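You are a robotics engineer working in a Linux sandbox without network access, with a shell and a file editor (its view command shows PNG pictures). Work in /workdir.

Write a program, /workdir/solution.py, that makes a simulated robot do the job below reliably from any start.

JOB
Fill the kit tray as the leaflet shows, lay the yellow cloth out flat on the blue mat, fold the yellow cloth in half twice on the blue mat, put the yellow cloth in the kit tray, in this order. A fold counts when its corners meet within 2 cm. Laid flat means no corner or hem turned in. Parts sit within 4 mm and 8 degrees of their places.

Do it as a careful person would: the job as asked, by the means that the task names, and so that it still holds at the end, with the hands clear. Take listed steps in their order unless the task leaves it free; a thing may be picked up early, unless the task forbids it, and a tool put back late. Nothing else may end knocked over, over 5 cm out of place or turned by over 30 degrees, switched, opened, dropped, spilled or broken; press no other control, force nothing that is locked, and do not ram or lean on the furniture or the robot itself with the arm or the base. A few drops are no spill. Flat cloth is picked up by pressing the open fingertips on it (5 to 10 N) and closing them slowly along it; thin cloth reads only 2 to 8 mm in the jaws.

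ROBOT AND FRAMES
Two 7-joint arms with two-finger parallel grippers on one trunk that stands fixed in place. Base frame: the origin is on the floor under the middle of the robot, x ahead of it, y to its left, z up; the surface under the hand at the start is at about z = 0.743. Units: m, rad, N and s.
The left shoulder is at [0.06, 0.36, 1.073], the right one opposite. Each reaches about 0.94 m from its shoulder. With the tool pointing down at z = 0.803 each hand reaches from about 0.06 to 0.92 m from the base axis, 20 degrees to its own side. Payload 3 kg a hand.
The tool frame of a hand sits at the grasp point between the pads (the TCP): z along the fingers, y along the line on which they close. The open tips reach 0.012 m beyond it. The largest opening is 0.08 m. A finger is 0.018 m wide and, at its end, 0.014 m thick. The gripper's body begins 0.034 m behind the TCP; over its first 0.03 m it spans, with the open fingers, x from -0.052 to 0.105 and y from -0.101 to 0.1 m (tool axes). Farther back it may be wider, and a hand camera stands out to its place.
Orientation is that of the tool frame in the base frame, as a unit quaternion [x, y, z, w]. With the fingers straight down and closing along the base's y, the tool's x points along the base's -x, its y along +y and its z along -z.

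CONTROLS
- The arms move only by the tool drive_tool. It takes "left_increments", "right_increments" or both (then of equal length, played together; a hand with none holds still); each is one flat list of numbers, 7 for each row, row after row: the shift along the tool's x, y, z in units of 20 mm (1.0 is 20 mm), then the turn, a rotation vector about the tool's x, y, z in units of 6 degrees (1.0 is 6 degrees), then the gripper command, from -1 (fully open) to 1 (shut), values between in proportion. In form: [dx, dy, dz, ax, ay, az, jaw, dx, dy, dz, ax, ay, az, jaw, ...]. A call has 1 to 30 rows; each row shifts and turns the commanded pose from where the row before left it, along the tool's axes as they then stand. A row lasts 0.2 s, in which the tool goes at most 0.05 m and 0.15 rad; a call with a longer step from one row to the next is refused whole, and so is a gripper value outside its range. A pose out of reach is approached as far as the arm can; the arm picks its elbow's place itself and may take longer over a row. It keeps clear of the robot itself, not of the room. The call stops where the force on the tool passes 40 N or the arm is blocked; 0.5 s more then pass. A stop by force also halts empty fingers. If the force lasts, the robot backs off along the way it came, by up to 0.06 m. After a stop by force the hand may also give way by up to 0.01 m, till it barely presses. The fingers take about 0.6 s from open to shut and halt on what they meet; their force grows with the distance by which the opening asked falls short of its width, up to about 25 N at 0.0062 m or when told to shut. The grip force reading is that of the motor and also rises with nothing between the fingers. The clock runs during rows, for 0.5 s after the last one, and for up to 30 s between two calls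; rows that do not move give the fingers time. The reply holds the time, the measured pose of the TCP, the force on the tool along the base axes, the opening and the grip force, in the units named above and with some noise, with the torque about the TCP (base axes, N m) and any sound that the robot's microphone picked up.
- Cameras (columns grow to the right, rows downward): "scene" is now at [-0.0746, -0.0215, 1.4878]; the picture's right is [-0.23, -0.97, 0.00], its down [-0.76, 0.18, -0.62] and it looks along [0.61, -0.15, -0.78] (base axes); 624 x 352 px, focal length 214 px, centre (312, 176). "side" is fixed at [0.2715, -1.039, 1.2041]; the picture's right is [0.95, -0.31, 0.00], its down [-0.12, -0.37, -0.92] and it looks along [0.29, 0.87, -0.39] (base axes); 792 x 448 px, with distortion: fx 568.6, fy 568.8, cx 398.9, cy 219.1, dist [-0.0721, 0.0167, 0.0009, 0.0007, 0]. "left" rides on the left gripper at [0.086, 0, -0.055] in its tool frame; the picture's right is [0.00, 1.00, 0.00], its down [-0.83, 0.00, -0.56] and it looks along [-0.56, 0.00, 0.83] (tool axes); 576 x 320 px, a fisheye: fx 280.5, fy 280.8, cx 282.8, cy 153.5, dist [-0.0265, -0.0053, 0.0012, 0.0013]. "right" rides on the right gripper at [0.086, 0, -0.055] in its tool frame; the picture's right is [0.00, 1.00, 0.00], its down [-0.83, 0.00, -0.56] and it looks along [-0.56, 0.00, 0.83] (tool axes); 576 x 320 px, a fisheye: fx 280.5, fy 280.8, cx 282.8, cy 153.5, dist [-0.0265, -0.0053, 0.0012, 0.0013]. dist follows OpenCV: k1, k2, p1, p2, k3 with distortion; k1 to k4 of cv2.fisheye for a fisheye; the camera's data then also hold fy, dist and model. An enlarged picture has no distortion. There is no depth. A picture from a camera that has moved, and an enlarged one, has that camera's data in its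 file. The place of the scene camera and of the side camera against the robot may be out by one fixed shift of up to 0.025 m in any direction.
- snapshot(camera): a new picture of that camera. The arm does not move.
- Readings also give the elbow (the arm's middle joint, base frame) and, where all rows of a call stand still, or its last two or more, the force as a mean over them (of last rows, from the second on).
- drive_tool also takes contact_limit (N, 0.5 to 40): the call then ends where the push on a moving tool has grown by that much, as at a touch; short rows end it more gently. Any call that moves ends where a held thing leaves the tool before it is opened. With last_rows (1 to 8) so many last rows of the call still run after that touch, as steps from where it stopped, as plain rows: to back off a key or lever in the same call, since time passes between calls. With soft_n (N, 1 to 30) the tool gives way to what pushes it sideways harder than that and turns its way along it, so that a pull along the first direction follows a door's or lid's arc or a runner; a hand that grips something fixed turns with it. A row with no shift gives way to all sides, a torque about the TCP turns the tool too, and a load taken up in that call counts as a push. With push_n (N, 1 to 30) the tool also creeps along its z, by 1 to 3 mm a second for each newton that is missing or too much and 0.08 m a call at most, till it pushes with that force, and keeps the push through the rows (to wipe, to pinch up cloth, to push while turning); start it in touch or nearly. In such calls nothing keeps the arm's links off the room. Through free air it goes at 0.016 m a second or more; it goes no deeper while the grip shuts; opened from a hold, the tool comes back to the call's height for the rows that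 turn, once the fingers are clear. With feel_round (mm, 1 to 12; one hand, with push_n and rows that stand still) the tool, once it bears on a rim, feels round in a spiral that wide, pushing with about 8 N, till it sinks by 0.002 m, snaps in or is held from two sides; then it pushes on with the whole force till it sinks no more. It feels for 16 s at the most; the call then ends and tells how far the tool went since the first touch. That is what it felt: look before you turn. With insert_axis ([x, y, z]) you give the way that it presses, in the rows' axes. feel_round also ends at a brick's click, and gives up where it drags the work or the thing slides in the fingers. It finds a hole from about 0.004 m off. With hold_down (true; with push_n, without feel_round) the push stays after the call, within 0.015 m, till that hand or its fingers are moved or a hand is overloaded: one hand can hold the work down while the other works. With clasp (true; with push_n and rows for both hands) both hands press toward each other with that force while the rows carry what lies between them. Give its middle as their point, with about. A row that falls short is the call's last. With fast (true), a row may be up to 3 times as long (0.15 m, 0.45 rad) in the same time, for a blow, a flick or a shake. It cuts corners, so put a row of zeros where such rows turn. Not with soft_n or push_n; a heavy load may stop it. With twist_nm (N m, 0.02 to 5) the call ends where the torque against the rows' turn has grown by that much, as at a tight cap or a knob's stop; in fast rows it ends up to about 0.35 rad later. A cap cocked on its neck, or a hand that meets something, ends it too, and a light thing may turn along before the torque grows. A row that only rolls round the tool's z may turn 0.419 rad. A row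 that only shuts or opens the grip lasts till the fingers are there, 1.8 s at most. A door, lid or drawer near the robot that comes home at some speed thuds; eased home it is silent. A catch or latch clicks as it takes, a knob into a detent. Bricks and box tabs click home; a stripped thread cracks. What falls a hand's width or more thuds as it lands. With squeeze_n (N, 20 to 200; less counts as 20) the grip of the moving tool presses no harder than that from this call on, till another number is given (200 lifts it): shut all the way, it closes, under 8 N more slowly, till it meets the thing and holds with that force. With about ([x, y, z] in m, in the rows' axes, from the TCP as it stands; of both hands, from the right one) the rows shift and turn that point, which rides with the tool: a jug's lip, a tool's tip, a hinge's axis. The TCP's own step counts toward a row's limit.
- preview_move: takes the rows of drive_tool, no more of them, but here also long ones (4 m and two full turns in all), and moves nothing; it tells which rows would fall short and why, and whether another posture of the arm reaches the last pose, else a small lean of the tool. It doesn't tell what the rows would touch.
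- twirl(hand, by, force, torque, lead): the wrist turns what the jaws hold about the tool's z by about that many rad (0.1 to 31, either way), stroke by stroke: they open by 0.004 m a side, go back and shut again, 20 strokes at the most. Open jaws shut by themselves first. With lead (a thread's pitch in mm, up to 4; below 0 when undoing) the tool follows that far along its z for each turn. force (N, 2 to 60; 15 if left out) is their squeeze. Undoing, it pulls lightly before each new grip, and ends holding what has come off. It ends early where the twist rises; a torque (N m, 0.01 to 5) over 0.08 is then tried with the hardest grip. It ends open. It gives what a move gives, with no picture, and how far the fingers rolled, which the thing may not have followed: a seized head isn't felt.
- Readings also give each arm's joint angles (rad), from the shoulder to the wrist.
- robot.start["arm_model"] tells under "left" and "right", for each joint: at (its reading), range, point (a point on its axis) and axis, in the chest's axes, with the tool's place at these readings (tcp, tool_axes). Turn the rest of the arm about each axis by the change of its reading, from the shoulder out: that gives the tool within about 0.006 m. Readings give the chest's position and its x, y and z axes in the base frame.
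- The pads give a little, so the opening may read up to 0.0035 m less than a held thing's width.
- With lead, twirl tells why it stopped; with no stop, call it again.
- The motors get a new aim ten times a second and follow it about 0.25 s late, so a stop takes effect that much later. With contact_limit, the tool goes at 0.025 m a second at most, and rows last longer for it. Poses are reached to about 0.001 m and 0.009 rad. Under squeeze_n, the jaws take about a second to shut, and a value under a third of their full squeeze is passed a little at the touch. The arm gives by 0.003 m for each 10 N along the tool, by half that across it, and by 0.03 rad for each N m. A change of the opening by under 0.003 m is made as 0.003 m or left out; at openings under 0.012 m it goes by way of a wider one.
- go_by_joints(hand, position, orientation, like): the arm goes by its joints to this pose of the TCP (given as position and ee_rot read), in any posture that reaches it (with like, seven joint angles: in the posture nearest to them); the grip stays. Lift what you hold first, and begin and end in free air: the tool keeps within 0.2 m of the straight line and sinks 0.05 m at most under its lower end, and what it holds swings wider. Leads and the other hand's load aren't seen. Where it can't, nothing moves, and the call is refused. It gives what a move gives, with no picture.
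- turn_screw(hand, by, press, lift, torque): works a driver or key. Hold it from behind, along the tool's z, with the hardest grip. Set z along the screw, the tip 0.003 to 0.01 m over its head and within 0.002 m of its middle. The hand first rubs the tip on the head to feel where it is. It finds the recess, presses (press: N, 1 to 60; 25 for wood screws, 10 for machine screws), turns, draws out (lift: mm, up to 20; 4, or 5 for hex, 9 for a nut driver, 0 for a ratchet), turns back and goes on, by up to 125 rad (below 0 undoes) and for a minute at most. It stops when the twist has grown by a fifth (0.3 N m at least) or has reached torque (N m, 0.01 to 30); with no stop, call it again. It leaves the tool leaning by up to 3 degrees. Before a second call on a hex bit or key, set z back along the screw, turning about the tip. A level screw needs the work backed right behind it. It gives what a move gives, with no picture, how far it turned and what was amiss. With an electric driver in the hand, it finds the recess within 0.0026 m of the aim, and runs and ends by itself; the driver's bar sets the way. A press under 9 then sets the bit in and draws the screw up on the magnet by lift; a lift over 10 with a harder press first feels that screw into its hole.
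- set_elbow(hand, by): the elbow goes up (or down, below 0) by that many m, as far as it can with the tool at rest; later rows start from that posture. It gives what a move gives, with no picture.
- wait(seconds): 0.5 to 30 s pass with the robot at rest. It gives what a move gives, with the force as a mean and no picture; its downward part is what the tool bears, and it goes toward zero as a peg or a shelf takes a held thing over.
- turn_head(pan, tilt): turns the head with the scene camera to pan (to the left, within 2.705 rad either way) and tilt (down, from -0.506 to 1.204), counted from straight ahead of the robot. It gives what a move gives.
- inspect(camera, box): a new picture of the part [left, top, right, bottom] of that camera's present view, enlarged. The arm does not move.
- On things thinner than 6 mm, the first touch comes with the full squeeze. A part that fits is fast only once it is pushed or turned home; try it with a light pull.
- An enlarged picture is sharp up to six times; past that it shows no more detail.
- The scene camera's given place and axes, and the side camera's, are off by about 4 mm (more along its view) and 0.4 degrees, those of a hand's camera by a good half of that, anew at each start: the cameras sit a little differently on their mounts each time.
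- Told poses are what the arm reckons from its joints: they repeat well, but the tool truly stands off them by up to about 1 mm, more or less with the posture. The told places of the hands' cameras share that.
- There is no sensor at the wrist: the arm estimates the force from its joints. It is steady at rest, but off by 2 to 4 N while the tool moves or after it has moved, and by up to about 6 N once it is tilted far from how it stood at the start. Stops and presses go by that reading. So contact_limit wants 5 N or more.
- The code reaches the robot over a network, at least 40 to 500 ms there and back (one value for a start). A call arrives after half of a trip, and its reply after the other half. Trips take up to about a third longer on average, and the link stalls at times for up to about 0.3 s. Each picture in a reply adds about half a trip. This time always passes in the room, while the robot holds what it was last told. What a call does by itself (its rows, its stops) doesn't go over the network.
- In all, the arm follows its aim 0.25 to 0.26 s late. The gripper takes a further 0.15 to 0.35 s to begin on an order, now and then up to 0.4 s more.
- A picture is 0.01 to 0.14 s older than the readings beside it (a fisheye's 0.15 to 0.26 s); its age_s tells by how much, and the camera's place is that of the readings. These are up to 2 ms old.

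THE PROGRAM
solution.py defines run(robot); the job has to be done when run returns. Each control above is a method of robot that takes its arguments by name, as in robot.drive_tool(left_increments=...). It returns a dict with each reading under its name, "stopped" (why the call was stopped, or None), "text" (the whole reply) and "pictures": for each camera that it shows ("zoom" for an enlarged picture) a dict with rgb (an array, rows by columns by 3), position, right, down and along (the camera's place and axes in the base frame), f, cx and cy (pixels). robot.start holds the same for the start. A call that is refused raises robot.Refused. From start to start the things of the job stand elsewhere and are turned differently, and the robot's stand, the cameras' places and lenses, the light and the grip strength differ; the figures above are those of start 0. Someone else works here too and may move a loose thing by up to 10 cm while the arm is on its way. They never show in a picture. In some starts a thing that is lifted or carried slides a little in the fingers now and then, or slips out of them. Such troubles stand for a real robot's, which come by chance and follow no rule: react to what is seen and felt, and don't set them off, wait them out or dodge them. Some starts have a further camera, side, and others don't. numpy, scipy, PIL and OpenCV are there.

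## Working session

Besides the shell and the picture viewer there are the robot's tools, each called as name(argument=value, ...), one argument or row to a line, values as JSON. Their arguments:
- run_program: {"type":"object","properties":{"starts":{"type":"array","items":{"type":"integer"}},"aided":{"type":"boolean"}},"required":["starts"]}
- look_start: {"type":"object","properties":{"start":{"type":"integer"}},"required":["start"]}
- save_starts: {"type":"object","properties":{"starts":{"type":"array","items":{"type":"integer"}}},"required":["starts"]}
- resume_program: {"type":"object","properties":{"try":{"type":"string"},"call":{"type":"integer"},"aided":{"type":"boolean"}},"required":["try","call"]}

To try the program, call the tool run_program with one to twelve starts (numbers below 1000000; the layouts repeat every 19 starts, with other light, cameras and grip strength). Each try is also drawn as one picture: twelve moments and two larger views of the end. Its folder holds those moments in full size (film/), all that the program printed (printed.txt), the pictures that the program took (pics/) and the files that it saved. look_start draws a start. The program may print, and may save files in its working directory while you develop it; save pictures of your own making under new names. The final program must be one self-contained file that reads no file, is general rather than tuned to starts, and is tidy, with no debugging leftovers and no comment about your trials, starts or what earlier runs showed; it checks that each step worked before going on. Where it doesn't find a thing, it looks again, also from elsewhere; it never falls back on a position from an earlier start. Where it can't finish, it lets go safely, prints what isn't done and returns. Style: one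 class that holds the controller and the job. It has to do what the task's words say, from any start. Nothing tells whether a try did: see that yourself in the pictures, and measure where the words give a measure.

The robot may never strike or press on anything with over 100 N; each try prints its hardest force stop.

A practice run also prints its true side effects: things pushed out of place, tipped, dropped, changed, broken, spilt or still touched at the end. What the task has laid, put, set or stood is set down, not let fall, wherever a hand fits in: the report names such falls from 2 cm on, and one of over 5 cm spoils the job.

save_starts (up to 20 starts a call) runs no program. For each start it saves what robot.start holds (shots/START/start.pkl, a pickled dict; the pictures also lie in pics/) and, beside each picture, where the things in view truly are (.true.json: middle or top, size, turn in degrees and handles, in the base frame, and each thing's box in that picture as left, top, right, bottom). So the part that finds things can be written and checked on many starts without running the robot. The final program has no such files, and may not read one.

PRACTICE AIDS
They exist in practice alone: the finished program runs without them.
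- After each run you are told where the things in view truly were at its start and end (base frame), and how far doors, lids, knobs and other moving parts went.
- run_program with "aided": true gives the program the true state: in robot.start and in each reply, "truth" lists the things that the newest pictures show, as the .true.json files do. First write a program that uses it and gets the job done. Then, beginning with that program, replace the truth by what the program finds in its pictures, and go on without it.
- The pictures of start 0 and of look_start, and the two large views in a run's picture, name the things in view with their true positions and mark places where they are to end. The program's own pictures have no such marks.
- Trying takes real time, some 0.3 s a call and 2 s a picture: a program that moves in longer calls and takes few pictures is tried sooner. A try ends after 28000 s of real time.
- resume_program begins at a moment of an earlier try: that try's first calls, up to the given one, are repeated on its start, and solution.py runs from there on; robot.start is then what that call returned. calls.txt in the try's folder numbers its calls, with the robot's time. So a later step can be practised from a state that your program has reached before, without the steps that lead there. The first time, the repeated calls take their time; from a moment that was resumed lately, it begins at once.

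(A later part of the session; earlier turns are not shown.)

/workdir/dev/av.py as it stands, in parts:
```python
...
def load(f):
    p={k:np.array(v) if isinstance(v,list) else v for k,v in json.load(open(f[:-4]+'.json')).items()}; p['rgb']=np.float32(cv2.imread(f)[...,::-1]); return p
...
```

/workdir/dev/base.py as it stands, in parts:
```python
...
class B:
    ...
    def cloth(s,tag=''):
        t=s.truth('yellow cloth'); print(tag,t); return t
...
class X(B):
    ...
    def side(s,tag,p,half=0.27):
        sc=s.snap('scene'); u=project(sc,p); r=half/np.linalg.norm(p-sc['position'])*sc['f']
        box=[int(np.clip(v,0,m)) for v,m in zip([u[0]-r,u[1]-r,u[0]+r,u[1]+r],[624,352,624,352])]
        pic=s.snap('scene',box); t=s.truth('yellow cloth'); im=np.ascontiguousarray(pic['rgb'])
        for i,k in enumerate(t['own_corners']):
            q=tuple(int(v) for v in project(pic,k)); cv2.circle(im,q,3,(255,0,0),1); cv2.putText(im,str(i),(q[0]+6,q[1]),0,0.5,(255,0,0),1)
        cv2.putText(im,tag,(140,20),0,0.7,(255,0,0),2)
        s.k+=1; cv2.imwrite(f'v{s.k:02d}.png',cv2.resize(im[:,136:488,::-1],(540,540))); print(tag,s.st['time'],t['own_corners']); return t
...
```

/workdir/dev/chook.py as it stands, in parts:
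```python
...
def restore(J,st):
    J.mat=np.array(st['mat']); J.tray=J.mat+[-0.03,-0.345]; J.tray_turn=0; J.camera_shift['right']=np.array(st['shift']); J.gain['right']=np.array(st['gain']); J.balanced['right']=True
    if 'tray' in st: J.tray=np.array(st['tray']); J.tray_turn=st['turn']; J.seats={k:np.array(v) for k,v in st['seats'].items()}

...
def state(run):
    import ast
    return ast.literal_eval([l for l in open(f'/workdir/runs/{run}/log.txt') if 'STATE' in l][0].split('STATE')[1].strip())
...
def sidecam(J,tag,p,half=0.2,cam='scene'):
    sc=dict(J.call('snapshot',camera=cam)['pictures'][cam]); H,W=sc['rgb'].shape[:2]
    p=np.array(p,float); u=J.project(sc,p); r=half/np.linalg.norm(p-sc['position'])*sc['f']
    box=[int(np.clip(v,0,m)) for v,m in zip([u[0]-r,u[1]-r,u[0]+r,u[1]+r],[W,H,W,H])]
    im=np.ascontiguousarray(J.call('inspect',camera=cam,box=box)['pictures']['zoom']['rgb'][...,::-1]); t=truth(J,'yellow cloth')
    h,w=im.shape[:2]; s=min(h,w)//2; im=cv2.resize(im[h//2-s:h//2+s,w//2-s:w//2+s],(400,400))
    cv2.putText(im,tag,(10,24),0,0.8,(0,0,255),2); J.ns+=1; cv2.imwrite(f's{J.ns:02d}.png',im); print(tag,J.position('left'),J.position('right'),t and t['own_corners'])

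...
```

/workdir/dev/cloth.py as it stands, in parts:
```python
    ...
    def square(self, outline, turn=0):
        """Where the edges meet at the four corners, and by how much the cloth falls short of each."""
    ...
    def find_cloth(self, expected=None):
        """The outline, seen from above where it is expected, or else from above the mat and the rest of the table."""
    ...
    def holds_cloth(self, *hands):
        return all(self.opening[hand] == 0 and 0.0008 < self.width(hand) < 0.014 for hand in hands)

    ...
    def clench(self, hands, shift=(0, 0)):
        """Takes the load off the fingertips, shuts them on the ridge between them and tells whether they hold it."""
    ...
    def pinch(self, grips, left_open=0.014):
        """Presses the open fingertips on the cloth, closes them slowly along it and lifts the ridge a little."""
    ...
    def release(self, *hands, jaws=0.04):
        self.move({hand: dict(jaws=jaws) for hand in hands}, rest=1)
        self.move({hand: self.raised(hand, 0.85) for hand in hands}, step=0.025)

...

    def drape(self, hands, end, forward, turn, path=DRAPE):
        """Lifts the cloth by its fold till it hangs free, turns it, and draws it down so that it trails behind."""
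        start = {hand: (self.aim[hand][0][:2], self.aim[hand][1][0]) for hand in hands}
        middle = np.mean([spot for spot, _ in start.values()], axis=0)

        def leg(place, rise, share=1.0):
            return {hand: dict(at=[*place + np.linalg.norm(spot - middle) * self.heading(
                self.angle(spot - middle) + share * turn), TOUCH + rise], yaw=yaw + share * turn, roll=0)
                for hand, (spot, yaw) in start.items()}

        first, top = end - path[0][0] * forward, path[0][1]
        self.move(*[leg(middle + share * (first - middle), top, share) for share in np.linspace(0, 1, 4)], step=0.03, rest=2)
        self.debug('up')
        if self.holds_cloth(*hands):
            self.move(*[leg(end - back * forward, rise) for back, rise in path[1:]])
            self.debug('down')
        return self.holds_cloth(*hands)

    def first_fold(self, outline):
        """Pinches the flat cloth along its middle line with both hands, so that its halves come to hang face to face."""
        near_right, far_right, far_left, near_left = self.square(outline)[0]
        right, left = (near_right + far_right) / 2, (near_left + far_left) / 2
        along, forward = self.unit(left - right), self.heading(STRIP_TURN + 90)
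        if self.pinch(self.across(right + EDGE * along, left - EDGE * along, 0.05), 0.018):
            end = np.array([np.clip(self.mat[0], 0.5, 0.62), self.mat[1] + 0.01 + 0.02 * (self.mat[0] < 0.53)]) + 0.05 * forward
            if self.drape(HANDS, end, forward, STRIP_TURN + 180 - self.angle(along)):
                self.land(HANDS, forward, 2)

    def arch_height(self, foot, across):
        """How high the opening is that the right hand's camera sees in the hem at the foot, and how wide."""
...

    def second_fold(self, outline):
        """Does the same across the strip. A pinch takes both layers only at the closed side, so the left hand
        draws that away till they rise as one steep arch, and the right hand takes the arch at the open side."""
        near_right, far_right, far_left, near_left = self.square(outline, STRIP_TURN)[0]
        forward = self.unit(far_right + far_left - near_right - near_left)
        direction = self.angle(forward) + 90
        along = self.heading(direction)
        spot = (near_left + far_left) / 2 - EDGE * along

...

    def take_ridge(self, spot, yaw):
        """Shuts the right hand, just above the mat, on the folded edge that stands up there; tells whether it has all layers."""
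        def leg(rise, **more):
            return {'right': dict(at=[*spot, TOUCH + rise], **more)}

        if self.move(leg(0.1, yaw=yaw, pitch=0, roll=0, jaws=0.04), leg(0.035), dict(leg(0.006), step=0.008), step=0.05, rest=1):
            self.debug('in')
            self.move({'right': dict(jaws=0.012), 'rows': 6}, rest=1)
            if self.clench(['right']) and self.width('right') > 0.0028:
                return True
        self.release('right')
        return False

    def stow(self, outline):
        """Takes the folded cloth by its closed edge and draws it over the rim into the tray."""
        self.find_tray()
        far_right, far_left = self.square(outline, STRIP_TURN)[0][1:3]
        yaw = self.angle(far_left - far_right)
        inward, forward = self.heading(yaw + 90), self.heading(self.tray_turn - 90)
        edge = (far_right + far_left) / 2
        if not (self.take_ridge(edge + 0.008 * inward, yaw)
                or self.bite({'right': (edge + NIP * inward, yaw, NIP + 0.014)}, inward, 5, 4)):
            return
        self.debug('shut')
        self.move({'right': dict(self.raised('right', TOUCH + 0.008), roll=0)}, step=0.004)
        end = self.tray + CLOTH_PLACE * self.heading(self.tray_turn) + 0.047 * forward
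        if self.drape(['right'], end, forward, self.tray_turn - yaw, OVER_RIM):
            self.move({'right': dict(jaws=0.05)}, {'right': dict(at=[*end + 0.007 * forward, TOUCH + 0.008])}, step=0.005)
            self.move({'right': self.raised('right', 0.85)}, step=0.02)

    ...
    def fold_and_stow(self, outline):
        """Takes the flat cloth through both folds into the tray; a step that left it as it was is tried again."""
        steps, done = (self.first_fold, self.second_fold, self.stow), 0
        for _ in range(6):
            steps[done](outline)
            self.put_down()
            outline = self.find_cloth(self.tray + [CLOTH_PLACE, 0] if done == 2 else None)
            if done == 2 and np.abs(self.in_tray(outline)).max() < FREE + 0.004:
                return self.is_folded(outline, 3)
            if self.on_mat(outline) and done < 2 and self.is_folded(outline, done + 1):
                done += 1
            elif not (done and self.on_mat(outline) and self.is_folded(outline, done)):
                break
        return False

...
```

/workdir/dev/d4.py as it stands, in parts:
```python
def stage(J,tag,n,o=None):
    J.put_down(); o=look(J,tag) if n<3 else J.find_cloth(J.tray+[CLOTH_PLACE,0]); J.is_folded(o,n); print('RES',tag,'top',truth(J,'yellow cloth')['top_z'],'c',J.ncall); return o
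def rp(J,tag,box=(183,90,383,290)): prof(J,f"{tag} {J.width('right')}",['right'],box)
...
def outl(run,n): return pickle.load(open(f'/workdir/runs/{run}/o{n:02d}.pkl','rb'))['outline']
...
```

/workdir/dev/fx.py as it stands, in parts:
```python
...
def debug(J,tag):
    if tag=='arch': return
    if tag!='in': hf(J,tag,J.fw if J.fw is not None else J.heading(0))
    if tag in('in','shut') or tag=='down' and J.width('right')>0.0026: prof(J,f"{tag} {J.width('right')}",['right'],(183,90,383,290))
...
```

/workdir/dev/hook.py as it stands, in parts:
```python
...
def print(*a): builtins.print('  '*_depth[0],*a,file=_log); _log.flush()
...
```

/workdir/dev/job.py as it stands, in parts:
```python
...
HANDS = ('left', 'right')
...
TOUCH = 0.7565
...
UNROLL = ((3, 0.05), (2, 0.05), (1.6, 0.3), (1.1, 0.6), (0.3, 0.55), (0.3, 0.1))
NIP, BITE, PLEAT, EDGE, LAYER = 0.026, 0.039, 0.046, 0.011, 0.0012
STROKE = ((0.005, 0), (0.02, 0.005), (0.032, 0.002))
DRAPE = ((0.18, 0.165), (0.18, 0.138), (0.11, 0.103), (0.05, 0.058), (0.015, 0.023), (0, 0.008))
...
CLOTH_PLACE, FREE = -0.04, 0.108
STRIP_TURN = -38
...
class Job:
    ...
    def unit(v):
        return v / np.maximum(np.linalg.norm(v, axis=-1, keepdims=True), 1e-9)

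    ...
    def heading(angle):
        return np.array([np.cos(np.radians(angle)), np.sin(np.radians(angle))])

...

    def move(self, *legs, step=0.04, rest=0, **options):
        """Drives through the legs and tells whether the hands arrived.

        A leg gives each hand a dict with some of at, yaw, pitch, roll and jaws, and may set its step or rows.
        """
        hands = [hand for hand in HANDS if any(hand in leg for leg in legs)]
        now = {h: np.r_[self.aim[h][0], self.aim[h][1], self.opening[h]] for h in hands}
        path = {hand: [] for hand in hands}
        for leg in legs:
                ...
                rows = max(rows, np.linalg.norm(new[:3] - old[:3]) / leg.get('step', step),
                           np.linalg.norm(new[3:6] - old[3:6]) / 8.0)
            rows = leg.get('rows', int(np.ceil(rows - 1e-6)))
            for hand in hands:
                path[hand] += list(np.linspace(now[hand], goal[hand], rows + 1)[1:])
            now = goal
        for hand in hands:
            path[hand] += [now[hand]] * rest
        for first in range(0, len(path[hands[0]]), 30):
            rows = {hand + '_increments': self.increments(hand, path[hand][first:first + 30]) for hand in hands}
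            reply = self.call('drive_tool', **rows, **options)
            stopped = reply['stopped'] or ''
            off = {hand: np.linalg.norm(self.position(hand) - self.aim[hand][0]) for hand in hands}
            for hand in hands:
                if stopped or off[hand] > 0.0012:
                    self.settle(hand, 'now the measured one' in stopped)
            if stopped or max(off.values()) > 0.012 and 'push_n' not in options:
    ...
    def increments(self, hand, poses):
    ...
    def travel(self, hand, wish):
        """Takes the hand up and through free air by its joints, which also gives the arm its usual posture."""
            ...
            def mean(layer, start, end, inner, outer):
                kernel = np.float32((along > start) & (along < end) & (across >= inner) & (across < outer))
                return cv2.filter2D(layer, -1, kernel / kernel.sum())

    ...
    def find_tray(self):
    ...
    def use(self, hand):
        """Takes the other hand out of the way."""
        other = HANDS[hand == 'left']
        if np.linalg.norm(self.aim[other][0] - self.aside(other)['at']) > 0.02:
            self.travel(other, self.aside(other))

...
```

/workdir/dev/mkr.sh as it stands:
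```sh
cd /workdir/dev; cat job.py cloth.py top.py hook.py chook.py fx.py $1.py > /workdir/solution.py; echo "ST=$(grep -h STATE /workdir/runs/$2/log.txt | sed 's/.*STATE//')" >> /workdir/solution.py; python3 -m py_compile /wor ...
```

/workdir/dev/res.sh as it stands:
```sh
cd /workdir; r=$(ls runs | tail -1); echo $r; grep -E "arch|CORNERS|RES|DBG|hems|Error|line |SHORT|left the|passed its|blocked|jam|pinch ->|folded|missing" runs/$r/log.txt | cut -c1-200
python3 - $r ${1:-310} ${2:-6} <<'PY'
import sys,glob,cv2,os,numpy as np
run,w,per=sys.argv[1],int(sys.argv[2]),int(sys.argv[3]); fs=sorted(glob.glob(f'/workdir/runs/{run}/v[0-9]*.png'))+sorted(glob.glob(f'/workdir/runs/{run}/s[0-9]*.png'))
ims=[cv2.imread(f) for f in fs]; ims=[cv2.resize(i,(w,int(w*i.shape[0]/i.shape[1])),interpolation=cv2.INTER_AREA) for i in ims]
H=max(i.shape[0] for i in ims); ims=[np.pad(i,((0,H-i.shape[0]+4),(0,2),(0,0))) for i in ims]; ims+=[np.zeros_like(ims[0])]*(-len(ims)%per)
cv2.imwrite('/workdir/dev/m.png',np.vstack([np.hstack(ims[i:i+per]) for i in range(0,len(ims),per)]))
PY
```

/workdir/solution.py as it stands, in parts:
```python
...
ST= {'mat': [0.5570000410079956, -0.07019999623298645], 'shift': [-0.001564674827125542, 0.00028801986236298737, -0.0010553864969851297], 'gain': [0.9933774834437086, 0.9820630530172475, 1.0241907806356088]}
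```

```bash
cd /workdir; sh dev/res.sh 380 4
```

```text
150_start51
 DBG shut fwd [105. 106. -93. -91.] side [-79. -76. -81. -79.] z [ 1.  0.  0. 10.] gap 199 [0.0025, 0.0035]
 DBG up fwd [ 32.  14.  11. -13.] side [-74. -76. -73. -75.] z [54. 48. 46. 58.] gap 45 [0.0025, 0.0035]
 DBG (0.22, 0.13, 0) fwd [ 28.  12.   8. -15.] side [-75. -76. -75. -76.] z [19. 13. 12. 24.] gap 43 [0.0025, 0.0035]
 DBG (0.15, 0.095, 25) fwd [-19. -46. -55. -60.] side [-71. -71. -75. -86.] z [ 0. -1.  0. 11.] gap 43 [0.0025, 0.0035]
 DBG (0.09, 0.045, 30) fwd [-62. -91. -98. -91.] side [-81. -86. -85. -90.] z [ 0.  4.  4. 17.] gap 36 [0.0025, 0.0035]
 SHORT {left:{at:(0.601,-0.003463,0.7785),roll:-28},right:{at:(0.524,-0.1032,0.7785),roll:28}} [0.5829, 0.0109, 0.796] [0.5126, -0.0939, 0.7898]
 DBG (0.06, 0.022, 28) fwd [-83. -91. -98. -85.] side [-92. -90. -90. -94.] z [ 0.  0.  0. 10.] gap 16 [0.0025, 0.0035]
 SHORT {left:{at:(0.6327,-0.02792,0.7755),roll:-25},right:{at:(0.5557,-0.1276,0.7755),roll:25}} [0.6032, -0.0055, 0.7883] [0.5412, -0.1161, 0.7798]
 DBG (0.02, 0.019, 25) fwd [-83. -91. -97. -82.] side [-96. -93. -94. -98.] z [ 0.  0.  0. 11.] gap 15 [0.0025, 0.0035]
 DBG (0, 0.008, 0) fwd [ -88.  -97. -101.  -89.] side [-92. -89. -90. -92.] z [ 0.  0.  1. 13.] gap 13 [0.0025, 0.0047]
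 folded 2 0.1483 0.152 0.956 [12. -4.  2.  5.] [151. 137. 148. 153.]
 RES f2 T [12] c 35
 CORNERS 2 3 -5 z0 | 1 -2 z13 | -4 4 z0 | -1 2 z0
 RES f2 top 0.763 c 35
```

View /workdir/dev/m.png

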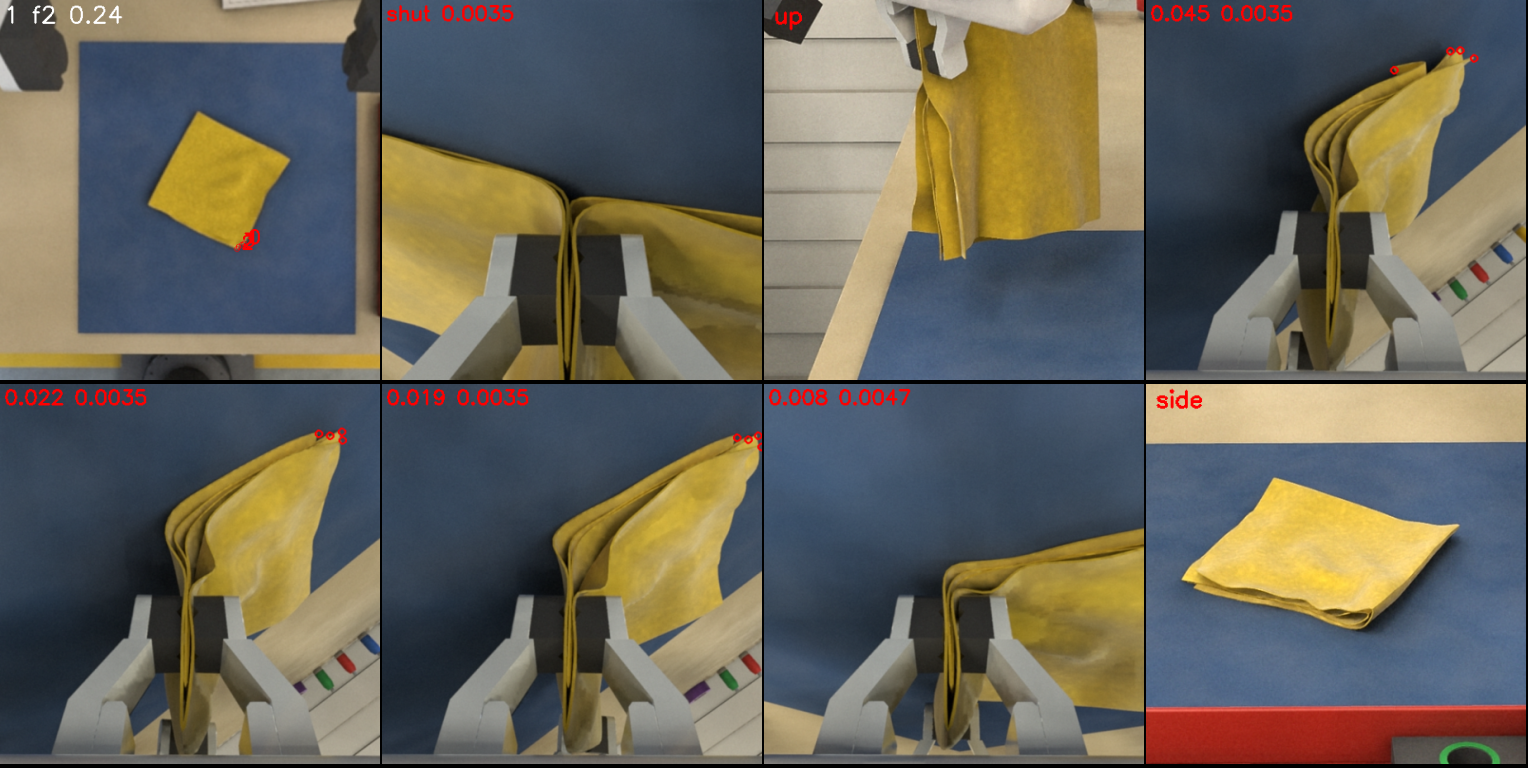

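```bash
cd /workdir; tail -22 runs/150_start51/calls.txt | cut -c1-200; grep -n "SHORT" -B2 -A2 runs/150_start51/log.txt | cut -c1-250; python3 - <<'E'
import pickle,glob
f=glob.glob('/workdir/shots/*/start.pkl')[0]; s=pickle.load(open(f,'rb'))
for h in ('left','right'):
    m=s['arm_model'][h]
    print(h,m.keys() if isinstance(m,dict) else type(m))
    print(m)
E
ls dev/*.py | tr '\n' ' '; grep -ln "arm_model" dev/*.py
```

```text
167 386.8 s snapshot
168 386.9 s inspect
169 388.7 s drive_tool
170 388.8 s snapshot
171 388.9 s inspect
172 390.0 s drive_tool
173 390.1 s snapshot
174 390.3 s inspect
175 391.7 s drive_tool
176 391.8 s snapshot
177 392.0 s inspect
178 393.5 s drive_tool
179 395.0 s drive_tool
180 396.4 s drive_tool
181 397.2 s drive_tool
182 400.7 s go_by_joints
183 402.0 s drive_tool
184 404.7 s go_by_joints
185 405.5 s drive_tool
186 405.6 s inspect
187 406.0 s snapshot
188 406.1 s inspect
5- DBG (0.15, 0.095, 25) fwd [-19. -46. -55. -60.] side [-71. -71. -75. -86.] z [ 0. -1.  0. 11.] gap 43 [0.0025, 0.0035]
6- DBG (0.09, 0.045, 30) fwd [-62. -91. -98. -91.] side [-81. -86. -85. -90.] z [ 0.  4.  4. 17.] gap 36 [0.0025, 0.0035]
7: SHORT {left:{at:(0.601,-0.003463,0.7785),roll:-28},right:{at:(0.524,-0.1032,0.7785),roll:28}} [0.5829, 0.0109, 0.796] [0.5126, -0.0939, 0.7898]
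8- DBG (0.06, 0.022, 28) fwd [-83. -91. -98. -85.] side [-92. -90. -90. -94.] z [ 0.  0.  0. 10.] gap 16 [0.0025, 0.0035]
9: SHORT {left:{at:(0.6327,-0.02792,0.7755),roll:-25},right:{at:(0.5557,-0.1276,0.7755),roll:25}} [0.6032, -0.0055, 0.7883] [0.5412, -0.1161, 0.7798]
10- DBG (0.02, 0.019, 25) fwd [-83. -91. -97. -82.] side [-96. -93. -94. -98.] z [ 0.  0.  0. 11.] gap 15 [0.0025, 0.0035]
11- DBG (0, 0.008, 0) fwd [ -88.  -97. -101.  -89.] side [-92. -89. -90. -92.] z [ 0.  0.  1. 13.] gap 13 [0.0025, 0.0047]
left dict_keys(['at', 'range', 'point', 'axis', 'slides', 'tcp', 'tool_axes'])
{'at': [-0.21171, -0.27122, -0.01292, 2.4466, -0.00384, 0.96726, -0.22148], 'range': [[-2.86234, 2.86234], [-1.72788, 1.72788], [-2.86234, 2.86234], [0.10472, 3.03687], [-2.86234, 2.86234], [-0.57596, 3.12414], [-3.64774, 2.07694]], 'point': [[0.06, 0.36, 0.0], [0.06, 0.36, 0.0], [-0.0228, 0.3422, 0.3044], [0.0547, 0.36, 0.3265], [0.4085, 0.4401, 0.1761], [0.4085, 0.4401, 0.1761], [0.4943, 0.4594, 0.069]], 'axis': [[0.0, 0.0, -1.0], [-0.2101, 0.9777, 0.0], [0.262, 0.0563, -0.9634], [-0.2223, 0.975, -0.0035], [-0.8026, -0.181, 0.5684], [-0.2202, 0.9754, -0.0004], [0.0009, 0.0006, 1.0]], 'slides': [False, False, False, False, False, False, False], 'tcp': [0.4942, 0.4594, -0.031], 'tool_axes': [[-1.0, -0.0007, 0.0009], [-0.0007, 1.0, -0.0006], [-0.0009, -0.0006, -1.0]]}
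right dict_keys(['at', 'range', 'point', 'axis', 'slides', 'tcp', 'tool_axes'])
{'at': [0.55414, -0.01466, 0.07191, 2.24327, 0.00105, 0.91228, 0.62361], 'range': [[-2.86234, 2.86234], [-1.72788, 1.72788], [-2.86234, 2.86234], [0.10472, 3.03687], [-2.86234, 2.86234], [-0.57596, 3.12414], [-3.64774, 2.07694]], 'point': [[0.06, -0.36, 0.0], [0.06, -0.36, 0.0], [0.0561, -0.3624, 0.316], [0.1229, -0.3141, 0.3172], [0.4101, -0.1066, 0.1477], [0.4101, -0.1066, 0.1477], [0.4815, -0.055, 0.0408]], 'axis': [[0.0, 0.0, 1.0], [-0.5263, 0.8503, 0.0], [-0.0125, -0.0077, 0.9999], [-0.586, 0.8103, -0.0011], [0.6416, 0.4633, -0.6113], [-0.5855, 0.8107, -0.0002], [0.0007, 0.0002, -1.0]], 'slides': [False, False, False, False, False, False, False], 'tcp': [0.4816, -0.055, -0.0592], 'tool_axes': [[-1.0, -0.002, -0.0007], [-0.002, 1.0, 0.0002], [0.0007, 0.0002, -1.0]]}
dev/an1.py dev/an2.py dev/av.py dev/bal.py dev/base.py dev/chain.py dev/chook.py dev/chroma.py dev/cloth.py dev/cloth_old.py dev/cloth_old10.py dev/cloth_old2.py dev/cloth_old3.py dev/cloth_old4.py dev/cloth_old5.py dev/cloth_old6.py dev/cloth_old7.py dev/cloth_old8.py dev/cloth_old9.py dev/crops.py dev/d1.py dev/d2.py dev/d3.py dev/d4.py dev/d5.py dev/d6.py dev/e1.py dev/e10.py dev/e11.py dev/e12.py dev/e13.py dev/e14.py dev/e15.py dev/e16.py dev/e17.py dev/e18.py dev/e2.py dev/e3.py dev/e4.py dev/e5.py dev/e6.py dev/e7.py dev/e8.py dev/e9.py dev/ed.py dev/f2v.py dev/fb.py dev/folds.py dev/foldsheet.py dev/fx.py dev/hook.py dev/job.py dev/job_old4.py dev/job_old6.py dev/lf.py dev/mont.py dev/pm.py dev/rack.py dev/row.py dev/sheet.py dev/st.py dev/summ.py dev/t1.py dev/t2.py dev/t3.py dev/tile.py dev/tiles.py dev/top.py dev/unf.py dev/views.py dev/vs.py dev/y.py dev/z.py dev/zoomv.py 
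```

```bash
cd /workdir; grep -n "" runs/150_start51/calls.txt | sed -n 152,168p; cat >> dev/y.py <<'E'
def pv(J,poses,tag):
    keep=dict(J.aim),dict(J.opening); rows={h+'_increments':J.increments(h,[np.r_[p[h],0.0] for p in poses]) for h in poses[0]}; J.aim,J.opening=keep
    try: t=J.robot.preview_move(**rows)['text']
    except J.robot.Refused as e: t=str(e)
    print('RES',tag,t[:330].replace('\n',' '))
E
cp dev/y.py dev/d4.py; cat >> dev/d4.py <<'E'
def dev(J):
    restore(J,ST); print('RES',J.aim['left'][:2],J.aim['right'][:2],J.state['left_joint angles'],J.state['right_joint angles'])
    path=((0.22,0.13,0),(0.15,0.095,1),(0.09,0.045,1),(0.06,0.022,1),(0.02,0.019,1),(0,0.008,0))
    for end in ((0.61,-0.09),(0.56,-0.05),(0.52,-0.14)):
      for ro,pitch,sep in ((28,10,0.126),(20,10,0.126),(28,15,0.126),(28,5,0.126),(28,10,0.134)):
        f=J.heading(-38); a=J.heading(52)
        pv(J,[{'left':[*(end-b*f+sep/2*a),TOUCH+r,-128,pitch,-ro*k],'right':[*(end-b*f-sep/2*a),TOUCH+r,52,pitch,ro*k]} for b,r,k in path],f'{end} {ro} {pitch} {sep}')
E
sh dev/mkr.sh d4 104_start51; sed -i 's/cut -c1-200/cut -c1-380/' dev/res.sh
```

```text
152:152 365.5 s drive_tool
153:153 368.7 s drive_tool
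154:154 375.3 s drive_tool
155:155 375.4 s inspect
156:156 375.6 s snapshot
157:157 377.1 s drive_tool
158:158 379.9 s drive_tool
159:159 380.0 s snapshot
160:160 380.1 s snapshot
161:161 380.3 s inspect
162:162 381.4 s drive_tool
163:163 381.4 s snapshot
164:164 384.2 s drive_tool
165:165 384.3 s snapshot
166:166 386.7 s drive_tool
167:167 386.8 s snapshot
168:168 386.9 s inspect
```

resume_program(
  try="139_start51",
  call=159,
  aided=true,
)

```text
start 51: the program ran to its end; ended at 382 s after 15 calls; force stops 0; side effects: sk cloth is still touched; picture: runs/151_start51/film.png
truly, at the start (base frame, m): green service fuse middle [0.515, 0.286, 0.765], turned -145.0 degrees; red service fuse middle [0.492, 0.34, 0.765], turned 35.0 degrees; blue service fuse middle [0.385, 0.276, 0.765], turned 121.0 degrees; yellow service fuse middle [0.453, 0.168, 0.765], turned 53.0 degrees; purple tape roll middle [0.441, 0.429, 0.749], turned -129.0 degrees; yellow cloth middle [0.649, 0.293, 0.757], its own corners [[0.666, 0.39, 0.741], [0.646, 0.3, 0.741], [0.603, 0.157, 0.741], [0.578, 0.321, 0.742]], 26% lying open; blue mat top [0.56, -0.07, 0.743], turned -90.0 degrees; kit tray top [0.49, -0.415, 0.744], turned -90.0 degrees
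truly, at the end (base frame, m): green service fuse middle [0.558, 0.608, 0.765], turned 135.0 degrees; red service fuse middle [0.502, 0.61, 0.765], turned -20.0 degrees; blue service fuse middle [0.439, 0.609, 0.765], turned 46.0 degrees; yellow service fuse middle [0.381, 0.609, 0.765], turned -16.0 degrees; purple tape roll middle [0.627, 0.608, 0.749], turned 131.0 degrees; yellow cloth middle [0.439, 0.032, 0.854], its own corners [[0.416, -0.028, 0.792], [0.377, -0.004, 0.8], [0.396, -0.025, 0.79], [0.398, -0.019, 0.789]], 8% lying open; blue mat top [0.56, -0.07, 0.743], turned -90.0 degrees; kit tray top [0.49, -0.415, 0.744], turned -90.0 degrees
```

```bash
cd /workdir; r=$(ls runs | tail -1); cut -c1-380 runs/$r/log.txt
```

```text
 RES (array([0.4826, 0.0905, 0.9206]), (np.float64(-127.69507801851894), np.float64(10.110277962822993), np.float64(0.021539875147828846))) (array([ 0.4064, -0.0095,  0.9212]), (np.float64(52.15006327245305), np.float64(9.850420714168228), np.float64(0.03302296423306771))) [-0.11, 0.131, 0.639, 2.367, 0.15, 0.698, -1.82] [0.609, 0.03, 0.182, 2.534, 0.042, 0.407, -0.161]
 RES (0.61, -0.09) 28 10 0.126 every row is in reach
 RES (0.61, -0.09) 20 10 0.126 every row is in reach
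 RES (0.61, -0.09) 28 15 0.126 every row is in reach
 RES (0.61, -0.09) 28 5 0.126 left hand would fall short: row 4 (row 4: the arm would meet the other arm; short by 0.02 m and 0.0 rad; another posture of the arm reaches the last pose)
 RES (0.61, -0.09) 28 10 0.134 every row is in reach
 RES (0.56, -0.05) 28 10 0.126 every row is in reach
 RES (0.56, -0.05) 20 10 0.126 every row is in reach
 RES (0.56, -0.05) 28 15 0.126 every row is in reach
 RES (0.56, -0.05) 28 5 0.126 every row is in reach
 RES (0.56, -0.05) 28 10 0.134 every row is in reach
 RES (0.52, -0.14) 28 10 0.126 left hand would fall short: row 5 (row 5: the arm would meet the other arm; short by 0.015 m and 0.0 rad; no clear posture reaches the last pose from here; it does with the tool turned by [-0.524, -0.052, 0.07] rad about the base axes)
 RES (0.52, -0.14) 20 10 0.126 every row is in reach
 RES (0.52, -0.14) 28 15 0.126 every row is in reach
 RES (0.52, -0.14) 28 5 0.126 left hand would fall short: row 4, 5, 6 (row 4: the arm would meet the other arm; short by 0.027 m and 0.0 rad; no clear posture reaches the last pose from here; it does with the tool turned by [-0.524, -0.07, 0.035] rad about the base axes)
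 RES (0.52, -0.14) 28 10 0.134 left hand would fall short: row 5 (row 5: the arm would meet the other arm; short by 0.006 m and 0.0 rad; no clear posture reaches the last pose from here; it does with the tool turned by [-0.209, 0.157, 0.0] rad about the base axes)
 end t 380.0 calls 0 real 10
```

```bash
cd /workdir; cp dev/cloth.py dev/cloth_old11.py; cp dev/job.py dev/job_old11.py; python3 - <<'E'
def edit(fn):
    s=open(fn).read()
    def rep(a,b):
        nonlocal s
        assert s.count(a)==1,(s.count(a),a)
        s=s.replace(a,b)
    def between(a,b,new):
        nonlocal s
        i=s.index(a); j=s.index(b,i); s=s[:i]+new+s[j:]
    return rep,between,lambda:open(fn,'w').write(s)
rep,between,save=edit('dev/job.py')
between('    def move(self, *legs','        for first in range(0, len(path','''    def poses(self, legs, step=0.04, rest=0):
        """For each hand its poses, row by row, on the way through the legs.

        A leg gives each hand a dict with some of at, yaw, pitch, roll and jaws, and may set its step or rows.
        """
        hands = [hand for hand in HANDS if any(hand in leg for leg in legs)]
        now = {h: np.r_[self.aim[h][0], self.aim[h][1], self.opening[h]] for h in hands}
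        path = {hand: [] for hand in hands}
        for leg in legs:
            goal, rows = {}, 1
            for hand in hands:
                wish, old = leg.get(hand, {}), now[hand]
                goal[hand] = new = np.r_[wish.get('at', old[:3]), [
                    wish.get(name, value) for name, value in zip(('yaw', 'pitch', 'roll', 'jaws'), old[3:])]]
                rows = max(rows, np.linalg.norm(new[:3] - old[:3]) / leg.get('step', step),
                           np.linalg.norm(new[3:6] - old[3:6]) / 8.0)
            rows = leg.get('rows', int(np.ceil(rows - 1e-6)))
            for hand in hands:
                path[hand] += list(np.linspace(now[hand], goal[hand], rows + 1)[1:])
            now = goal
        return {hand: path[hand] + [now[hand]] * rest for hand in hands}

    def in_reach(self, *legs):
        """Whether the robot reckons that its arms can drive through the legs."""
        aim, opening = dict(self.aim), dict(self.opening)
        rows = {hand + '_increments': self.increments(hand, poses[:30]) for hand, poses in self.poses(legs).items()}
        self.aim, self.opening = aim, opening
        return 'every row is in reach' in self.robot.preview_move(**rows)['text']

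    def move(self, *legs, step=0.04, rest=0, **options):
        """Drives through the legs and tells whether the hands arrived."""
        path = self.poses(legs, step, rest)
        hands = list(path)
''')
between('DRAPE = ','CLOTH_PLACE','''DRAPE = ((0.19, 0.165, 0), (0.19, 0.135, 0), (0.135, 0.1, 1), (0.08, 0.048, 1), (0.05, 0.023, 1), (0.018, 0.018, 0.8), (0, 0.008, 0))
OVER_RIM = ((0.19, 0.068, 0), (0.12, 0.068, 0), (0.05, 0.052, 0), (0.01, 0.018, 0), (0, 0.008, 0))
''')
rep("NIP, BITE, PLEAT, EDGE, LAYER = 0.026, 0.039, 0.046, 0.011, 0.0012","NIP, BITE, PLEAT, EDGE, LAYER = 0.026, 0.039, 0.046, 0.011, 0.0012\nTWO_LAYERS, FOUR_LAYERS = 0.0023, 0.0029")
save()
rep,between,save=edit('dev/cloth.py')
between('    def drape(','    def first_fold','''    def leaning(self, hand, angle, forward):
        """The roll that leans the hand's wrist forward by the angle."""
        return -angle * np.sign(self.heading(self.aim[hand][1][0] + 90) @ forward)

    def drape(self, hands, end, forward, turn, path=DRAPE):
        """Lifts the cloth by its fold till it hangs free, turns it, and draws it down so that it trails behind.

        On the way down the wrists lean forward as far as they can, so that the lowest layer does not fold on itself.
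        """
        start = {hand: (self.aim[hand][0][:2], self.aim[hand][1][0]) for hand in hands}
        middle = np.mean([spot for spot, _ in start.values()], axis=0)

        def leg(place, rise, lean=0.0, share=1.0):
            return {hand: dict(at=[*place + np.linalg.norm(spot - middle) * self.heading(self.angle(spot - middle) + share * turn),
                                   TOUCH + rise], yaw=yaw + share * turn, roll=self.leaning(hand, lean, forward))
                    for hand, (spot, yaw) in start.items()}

        first, top = end - path[0][0] * forward, path[0][1]
        self.move(*[leg(middle + share * (first - middle), top, 0, share) for share in np.linspace(0, 1, 4)], step=0.03, rest=2)
        self.debug('up')
        if not self.holds_cloth(*hands):
            return False
        for angle in (25, 19, 12, 0):
            legs = [leg(end - back * forward, rise, lean * angle) for back, rise, lean in path[1:]]
            if len(hands) == 1 or self.in_reach(*legs):
                break
        print('DBG lean', angle)
        if not self.move(*legs, step=0.03) and not self.state['stopped']:
            self.move(legs[-1], step=0.02)
        self.debug('down')
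        return self.holds_cloth(*hands)

''')
between('    def second_fold(','    def take_ridge','''    def pinch_spine(self, edge, along):
        """Pinches both layers of the strip at its closed side with the left hand, and gives the spot or None."""
        for inset in (0.008, 0.003, 0.006):
            spot = edge - inset * along
            if self.pinch({'left': (spot, self.angle(along) - 180, 0.05)}, 0.018) and self.width('left') >= TWO_LAYERS:
                return spot
            self.move({'left': dict(at=[*spot, TOUCH + 0.004])}, step=0.015)
            self.release('left')
        return None

    def second_fold(self, outline):
        """Does the same across the strip. A pinch takes both layers only at the closed side, so the left hand
        draws that away till they rise as one steep arch, and the right hand takes the arch at the open side."""
        near_right, far_right, far_left, near_left = self.square(outline, STRIP_TURN)[0]
        forward = self.unit(far_right + far_left - near_right - near_left)
        direction = self.angle(forward) + 90
        along = self.heading(direction)
        spot = (near_left + far_left) / 2

        def place(back, rise, ahead=0.0, **more):
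            return dict(at=[*spot - back * along + ahead * forward, TOUCH + rise], **more)

        self.travel('right', place(0.25, 0.17, yaw=direction, pitch=15, jaws=0.06))
        spot = self.pinch_spine(spot, along)
        if spot is None:
            return
        self.move({'left': place(0, 0.04, pitch=14), 'right': place(0.173, 0.06, yaw=direction, pitch=15, roll=0)})
        for draw in (0.01, 0.007, 0.007, 0.008, 0.01, 0.012):
            spot = spot + draw * along
            self.move({'left': place(0, 0.04), 'right': place(0.173, 0.06)}, step=0.006, rest=2)
            height, width = self.arch_height(spot - 0.14 * along, forward)
            print('arch', height, width)
            if height > 0.022 or height > 0.015 and width < 0.018:
                break
        if height < 0.011 or not self.move({'right': place(0.127, 0.055, pitch=14)},
                                           dict({'right': place(0.127, 0.007)}, step=0.01), step=0.02, rest=1):
            return
        self.debug('in')
        self.move({'right': dict(jaws=0.02), 'rows': 7},
                  {'right': place(0.127, 0.011, -0.004, jaws=0.012, roll=self.leaning('right', -18, forward)), 'rows': 4}, rest=1)
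        self.clench(['right'])
        self.debug('shut')
        self.move({'left': place(0, 0.08), 'right': place(0.129, 0.076, roll=0)}, step=0.015)
        end = np.array([np.clip(self.mat[0] + 0.03, 0.53, 0.62), max(self.mat[1], -0.13)])
        if self.holds_cloth(*HANDS) and self.drape(HANDS, end, forward, 0):
            self.move({hand: dict(roll=self.leaning(hand, -12, forward)) for hand in HANDS})
            self.move({hand: dict(jaws=0.03) for hand in HANDS}, {hand: dict(roll=0) for hand in HANDS})
            self.release(*HANDS, jaws=0.03)

''')
rep("roll=0, jaws=0.04), leg(0.035), dict(leg(0.006), step=0.008)","roll=0, jaws=0.05), leg(0.045), dict(leg(0.006), step=0.01)")
rep("{'right': dict(jaws=0.012), 'rows': 6}, rest=1)\n            if self.clench(['right']) and self.width('right') > 0.0028:","{'right': dict(jaws=0.012), 'rows': 7}, rest=1)\n            if self.clench(['right']) and self.width('right') >= FOUR_LAYERS:")
rep("edge + 0.008 * inward, yaw)","edge + 0.011 * inward, yaw)")
rep("self.heading(self.tray_turn) + 0.047 * forward","self.heading(self.tray_turn) + 0.04 * forward")
rep("""            outline = self.find_cloth(self.tray + [CLOTH_PLACE, 0] if done == 2 else None)
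""","""            if done == 2:
                self.use('right')
                self.find_tray()
            outline = self.find_cloth(self.tray + [CLOTH_PLACE, 0] if done == 2 else None)
""")
save()
E
grep -n "def find_tray" -A32 dev/job.py; cp dev/y.py dev/d4.py; cat >> dev/d4.py <<'E'
def dev(J):
    restore(J,ST); o=outl('111_start51',1); print('RES',J.fold_and_stow(o)); sidecam(J,'side',[*J.tray,0.76],0.17,'side')
E
sh dev/mkr.sh d4 104_start51
```

```text
396:    def find_tray(self):
397-        first = self.mat + [0, -0.35] if self.tray is None else self.tray
398-        spots = np.array([first, (0.55, -0.4), (0.45, -0.55), (0.6, -0.25)])
399-        tray, turn = self.find_rectangle('red', RIM, TRAY_SIDES, spots)
400-        if self.seats and (np.linalg.norm(tray - self.tray) > 0.006 or abs(turn - self.tray_turn) > 2):
401-            axes = np.stack([self.heading(turn - self.tray_turn), self.heading(turn - self.tray_turn + 90)])
402-            self.seats = {colour: tray + (seat - self.tray) @ axes for colour, seat in self.seats.items()}
403-        self.tray, self.tray_turn = tray, turn
404-
405-    def calibrate(self, hand, point, score, yaw):
406-        """Corrects the camera's place by what it sees of one thing from two opposite sides."""
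407-        seen = []
408-        for side in (yaw - 180, yaw):
409-            picture = self.close_look(hand, point, side, STRAIGHT_DOWN)
410-            grid = self.grid(point, 0.02, 0.0005)
411-            seen.append(self.peak(score(picture, grid), grid))
412-        error = (seen[1][0] - seen[0][0]) / 2
413-        if min(seen[0][1], seen[1][1]) > 0.3 and np.linalg.norm(error) < 0.008 and abs(self.aim[hand][1][0] - yaw) < 5:
414-            self.camera_shift[hand] = self.camera_shift[hand] - self.aim[hand][2].inv().apply([*error, 0])
415-            self.calibrated[hand] = True
416-
417-    def find_seats(self):
418-        """Finds the tray, and in it the four rings and the post."""
419-        for _ in range(3):
420-            self.find_tray()
421-            picture = self.picture('right', (143, 33, 423, 313))
422-            grid = self.grid(self.tray, 0.17, 0.001)
423-            found = {c: self.peak(self.seat_score(picture, c, grid), grid) for c in PARTS}
424-            self.seats.update({c: spot for c, (spot, score) in found.items() if score > 0.3})
425-            if len(self.seats) == len(PARTS):
426-                break
427-        else:
428-            raise LookupError('the rings and the post of the tray are not to be seen')
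```

resume_program(
  try="104_start51",
  call=117,
  aided=true,
)

```text
start 51: the program ran to its end; ended at 409 s after 55 calls; force stops 0; side effects: none; picture: runs/152_start51/film.png
truly, at the start (base frame, m): green service fuse middle [0.515, 0.286, 0.765], turned -145.0 degrees; red service fuse middle [0.492, 0.34, 0.765], turned 35.0 degrees; blue service fuse middle [0.385, 0.276, 0.765], turned 121.0 degrees; yellow service fuse middle [0.453, 0.168, 0.765], turned 53.0 degrees; purple tape roll middle [0.441, 0.429, 0.749], turned -129.0 degrees; yellow cloth middle [0.649, 0.293, 0.757], its own corners [[0.666, 0.39, 0.741], [0.646, 0.3, 0.741], [0.603, 0.157, 0.741], [0.578, 0.321, 0.742]], 26% lying open; blue mat top [0.56, -0.07, 0.743], turned -90.0 degrees; kit tray top [0.49, -0.415, 0.744], turned -90.0 degrees
truly, at the end (base frame, m): green service fuse middle [0.558, 0.608, 0.765], turned 135.0 degrees; red service fuse middle [0.502, 0.61, 0.765], turned -20.0 degrees; blue service fuse middle [0.439, 0.609, 0.765], turned 46.0 degrees; yellow service fuse middle [0.381, 0.609, 0.765], turned -16.0 degrees; purple tape roll middle [0.627, 0.608, 0.749], turned 131.0 degrees; yellow cloth middle [0.542, -0.049, 0.748], its own corners [[0.452, -0.079, 0.744], [0.448, -0.07, 0.753], [0.458, -0.044, 0.744], [0.451, -0.071, 0.749]], 26% lying open; blue mat top [0.56, -0.07, 0.743], turned -90.0 degrees; kit tray top [0.49, -0.415, 0.744], turned -90.0 degrees
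```

```bash
cd /workdir; sh dev/res.sh 380 4
```

```text
152_start51
 pinch -> True [0.002, 0.0022]
 DBG up fwd [ -7. -24.   8.  19.] side [-150.  143.  146. -146.] z [33. 38. 36. 35.] gap 296 [0.002, 0.0022]
 DBG lean 25
 DBG down fwd [-130. -131. -102. -100.] side [-151.  144.  145. -149.] z [0. 8. 0. 0.] gap 297 [0.002, 0.0022]
 folded 1 0.148 0.2955 0.974 [5. 2. 1. 2.] [295. 144. 292. 148.]
 RES f1 T [29, 30] c 17
 CORNERS 1 107 -102 z0 | -125 77 z8 | -108 101 z0 | 125 -77 z0
 DBG strip fwd [ 148.  146. -148. -146.] side [-14.  16.  14. -16.] z [0. 0. 0. 8.]
 pinch -> True [0.0025]
 arch 0.024187500000000004 0.055
 DBG shut fwd [ 119.  118. -112. -106.] side [-66. -35. -40. -70.] z [0. 0. 0. 7.] gap 232 [0.0025, 0.004]
 DBG up fwd [26.  5.  5. -4.] side [-78. -59. -47. -79.] z [50. 43. 41. 58.] gap 37 [0.0025, 0.0037]
 DBG lean 25
 DBG down fwd [-100. -107. -118. -105.] side [-90. -85. -59. -86.] z [ 0.  6.  0. 12.] gap 35 [0.0025, 0.0035]
 DBG landed fwd [-101. -107. -118. -110.] side [-89. -83. -58. -84.] z [0. 5. 0. 9.] gap 36 [0.0305, 0.0295]
 folded 2 0.1492 0.1502 0.956 [11.  6.  3.  4.] [145. 146. 150. 151.]
 RES f2 T [35] c 51
 CORNERS 2 0 -12 z0 | -4 -4 z9 | 5 22 z0 | -1 -4 z5
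 folded 1 0.1492 0.1502 0.956 [11.  6.  3.  4.] [145. 146. 150. 151.]
 RES f1 F [3, 8] c 51
 CORNERS 1 0 -12 z0 | -4 -4 z9 | 5 22 z0 | -1 -4 z5
 RES False
```

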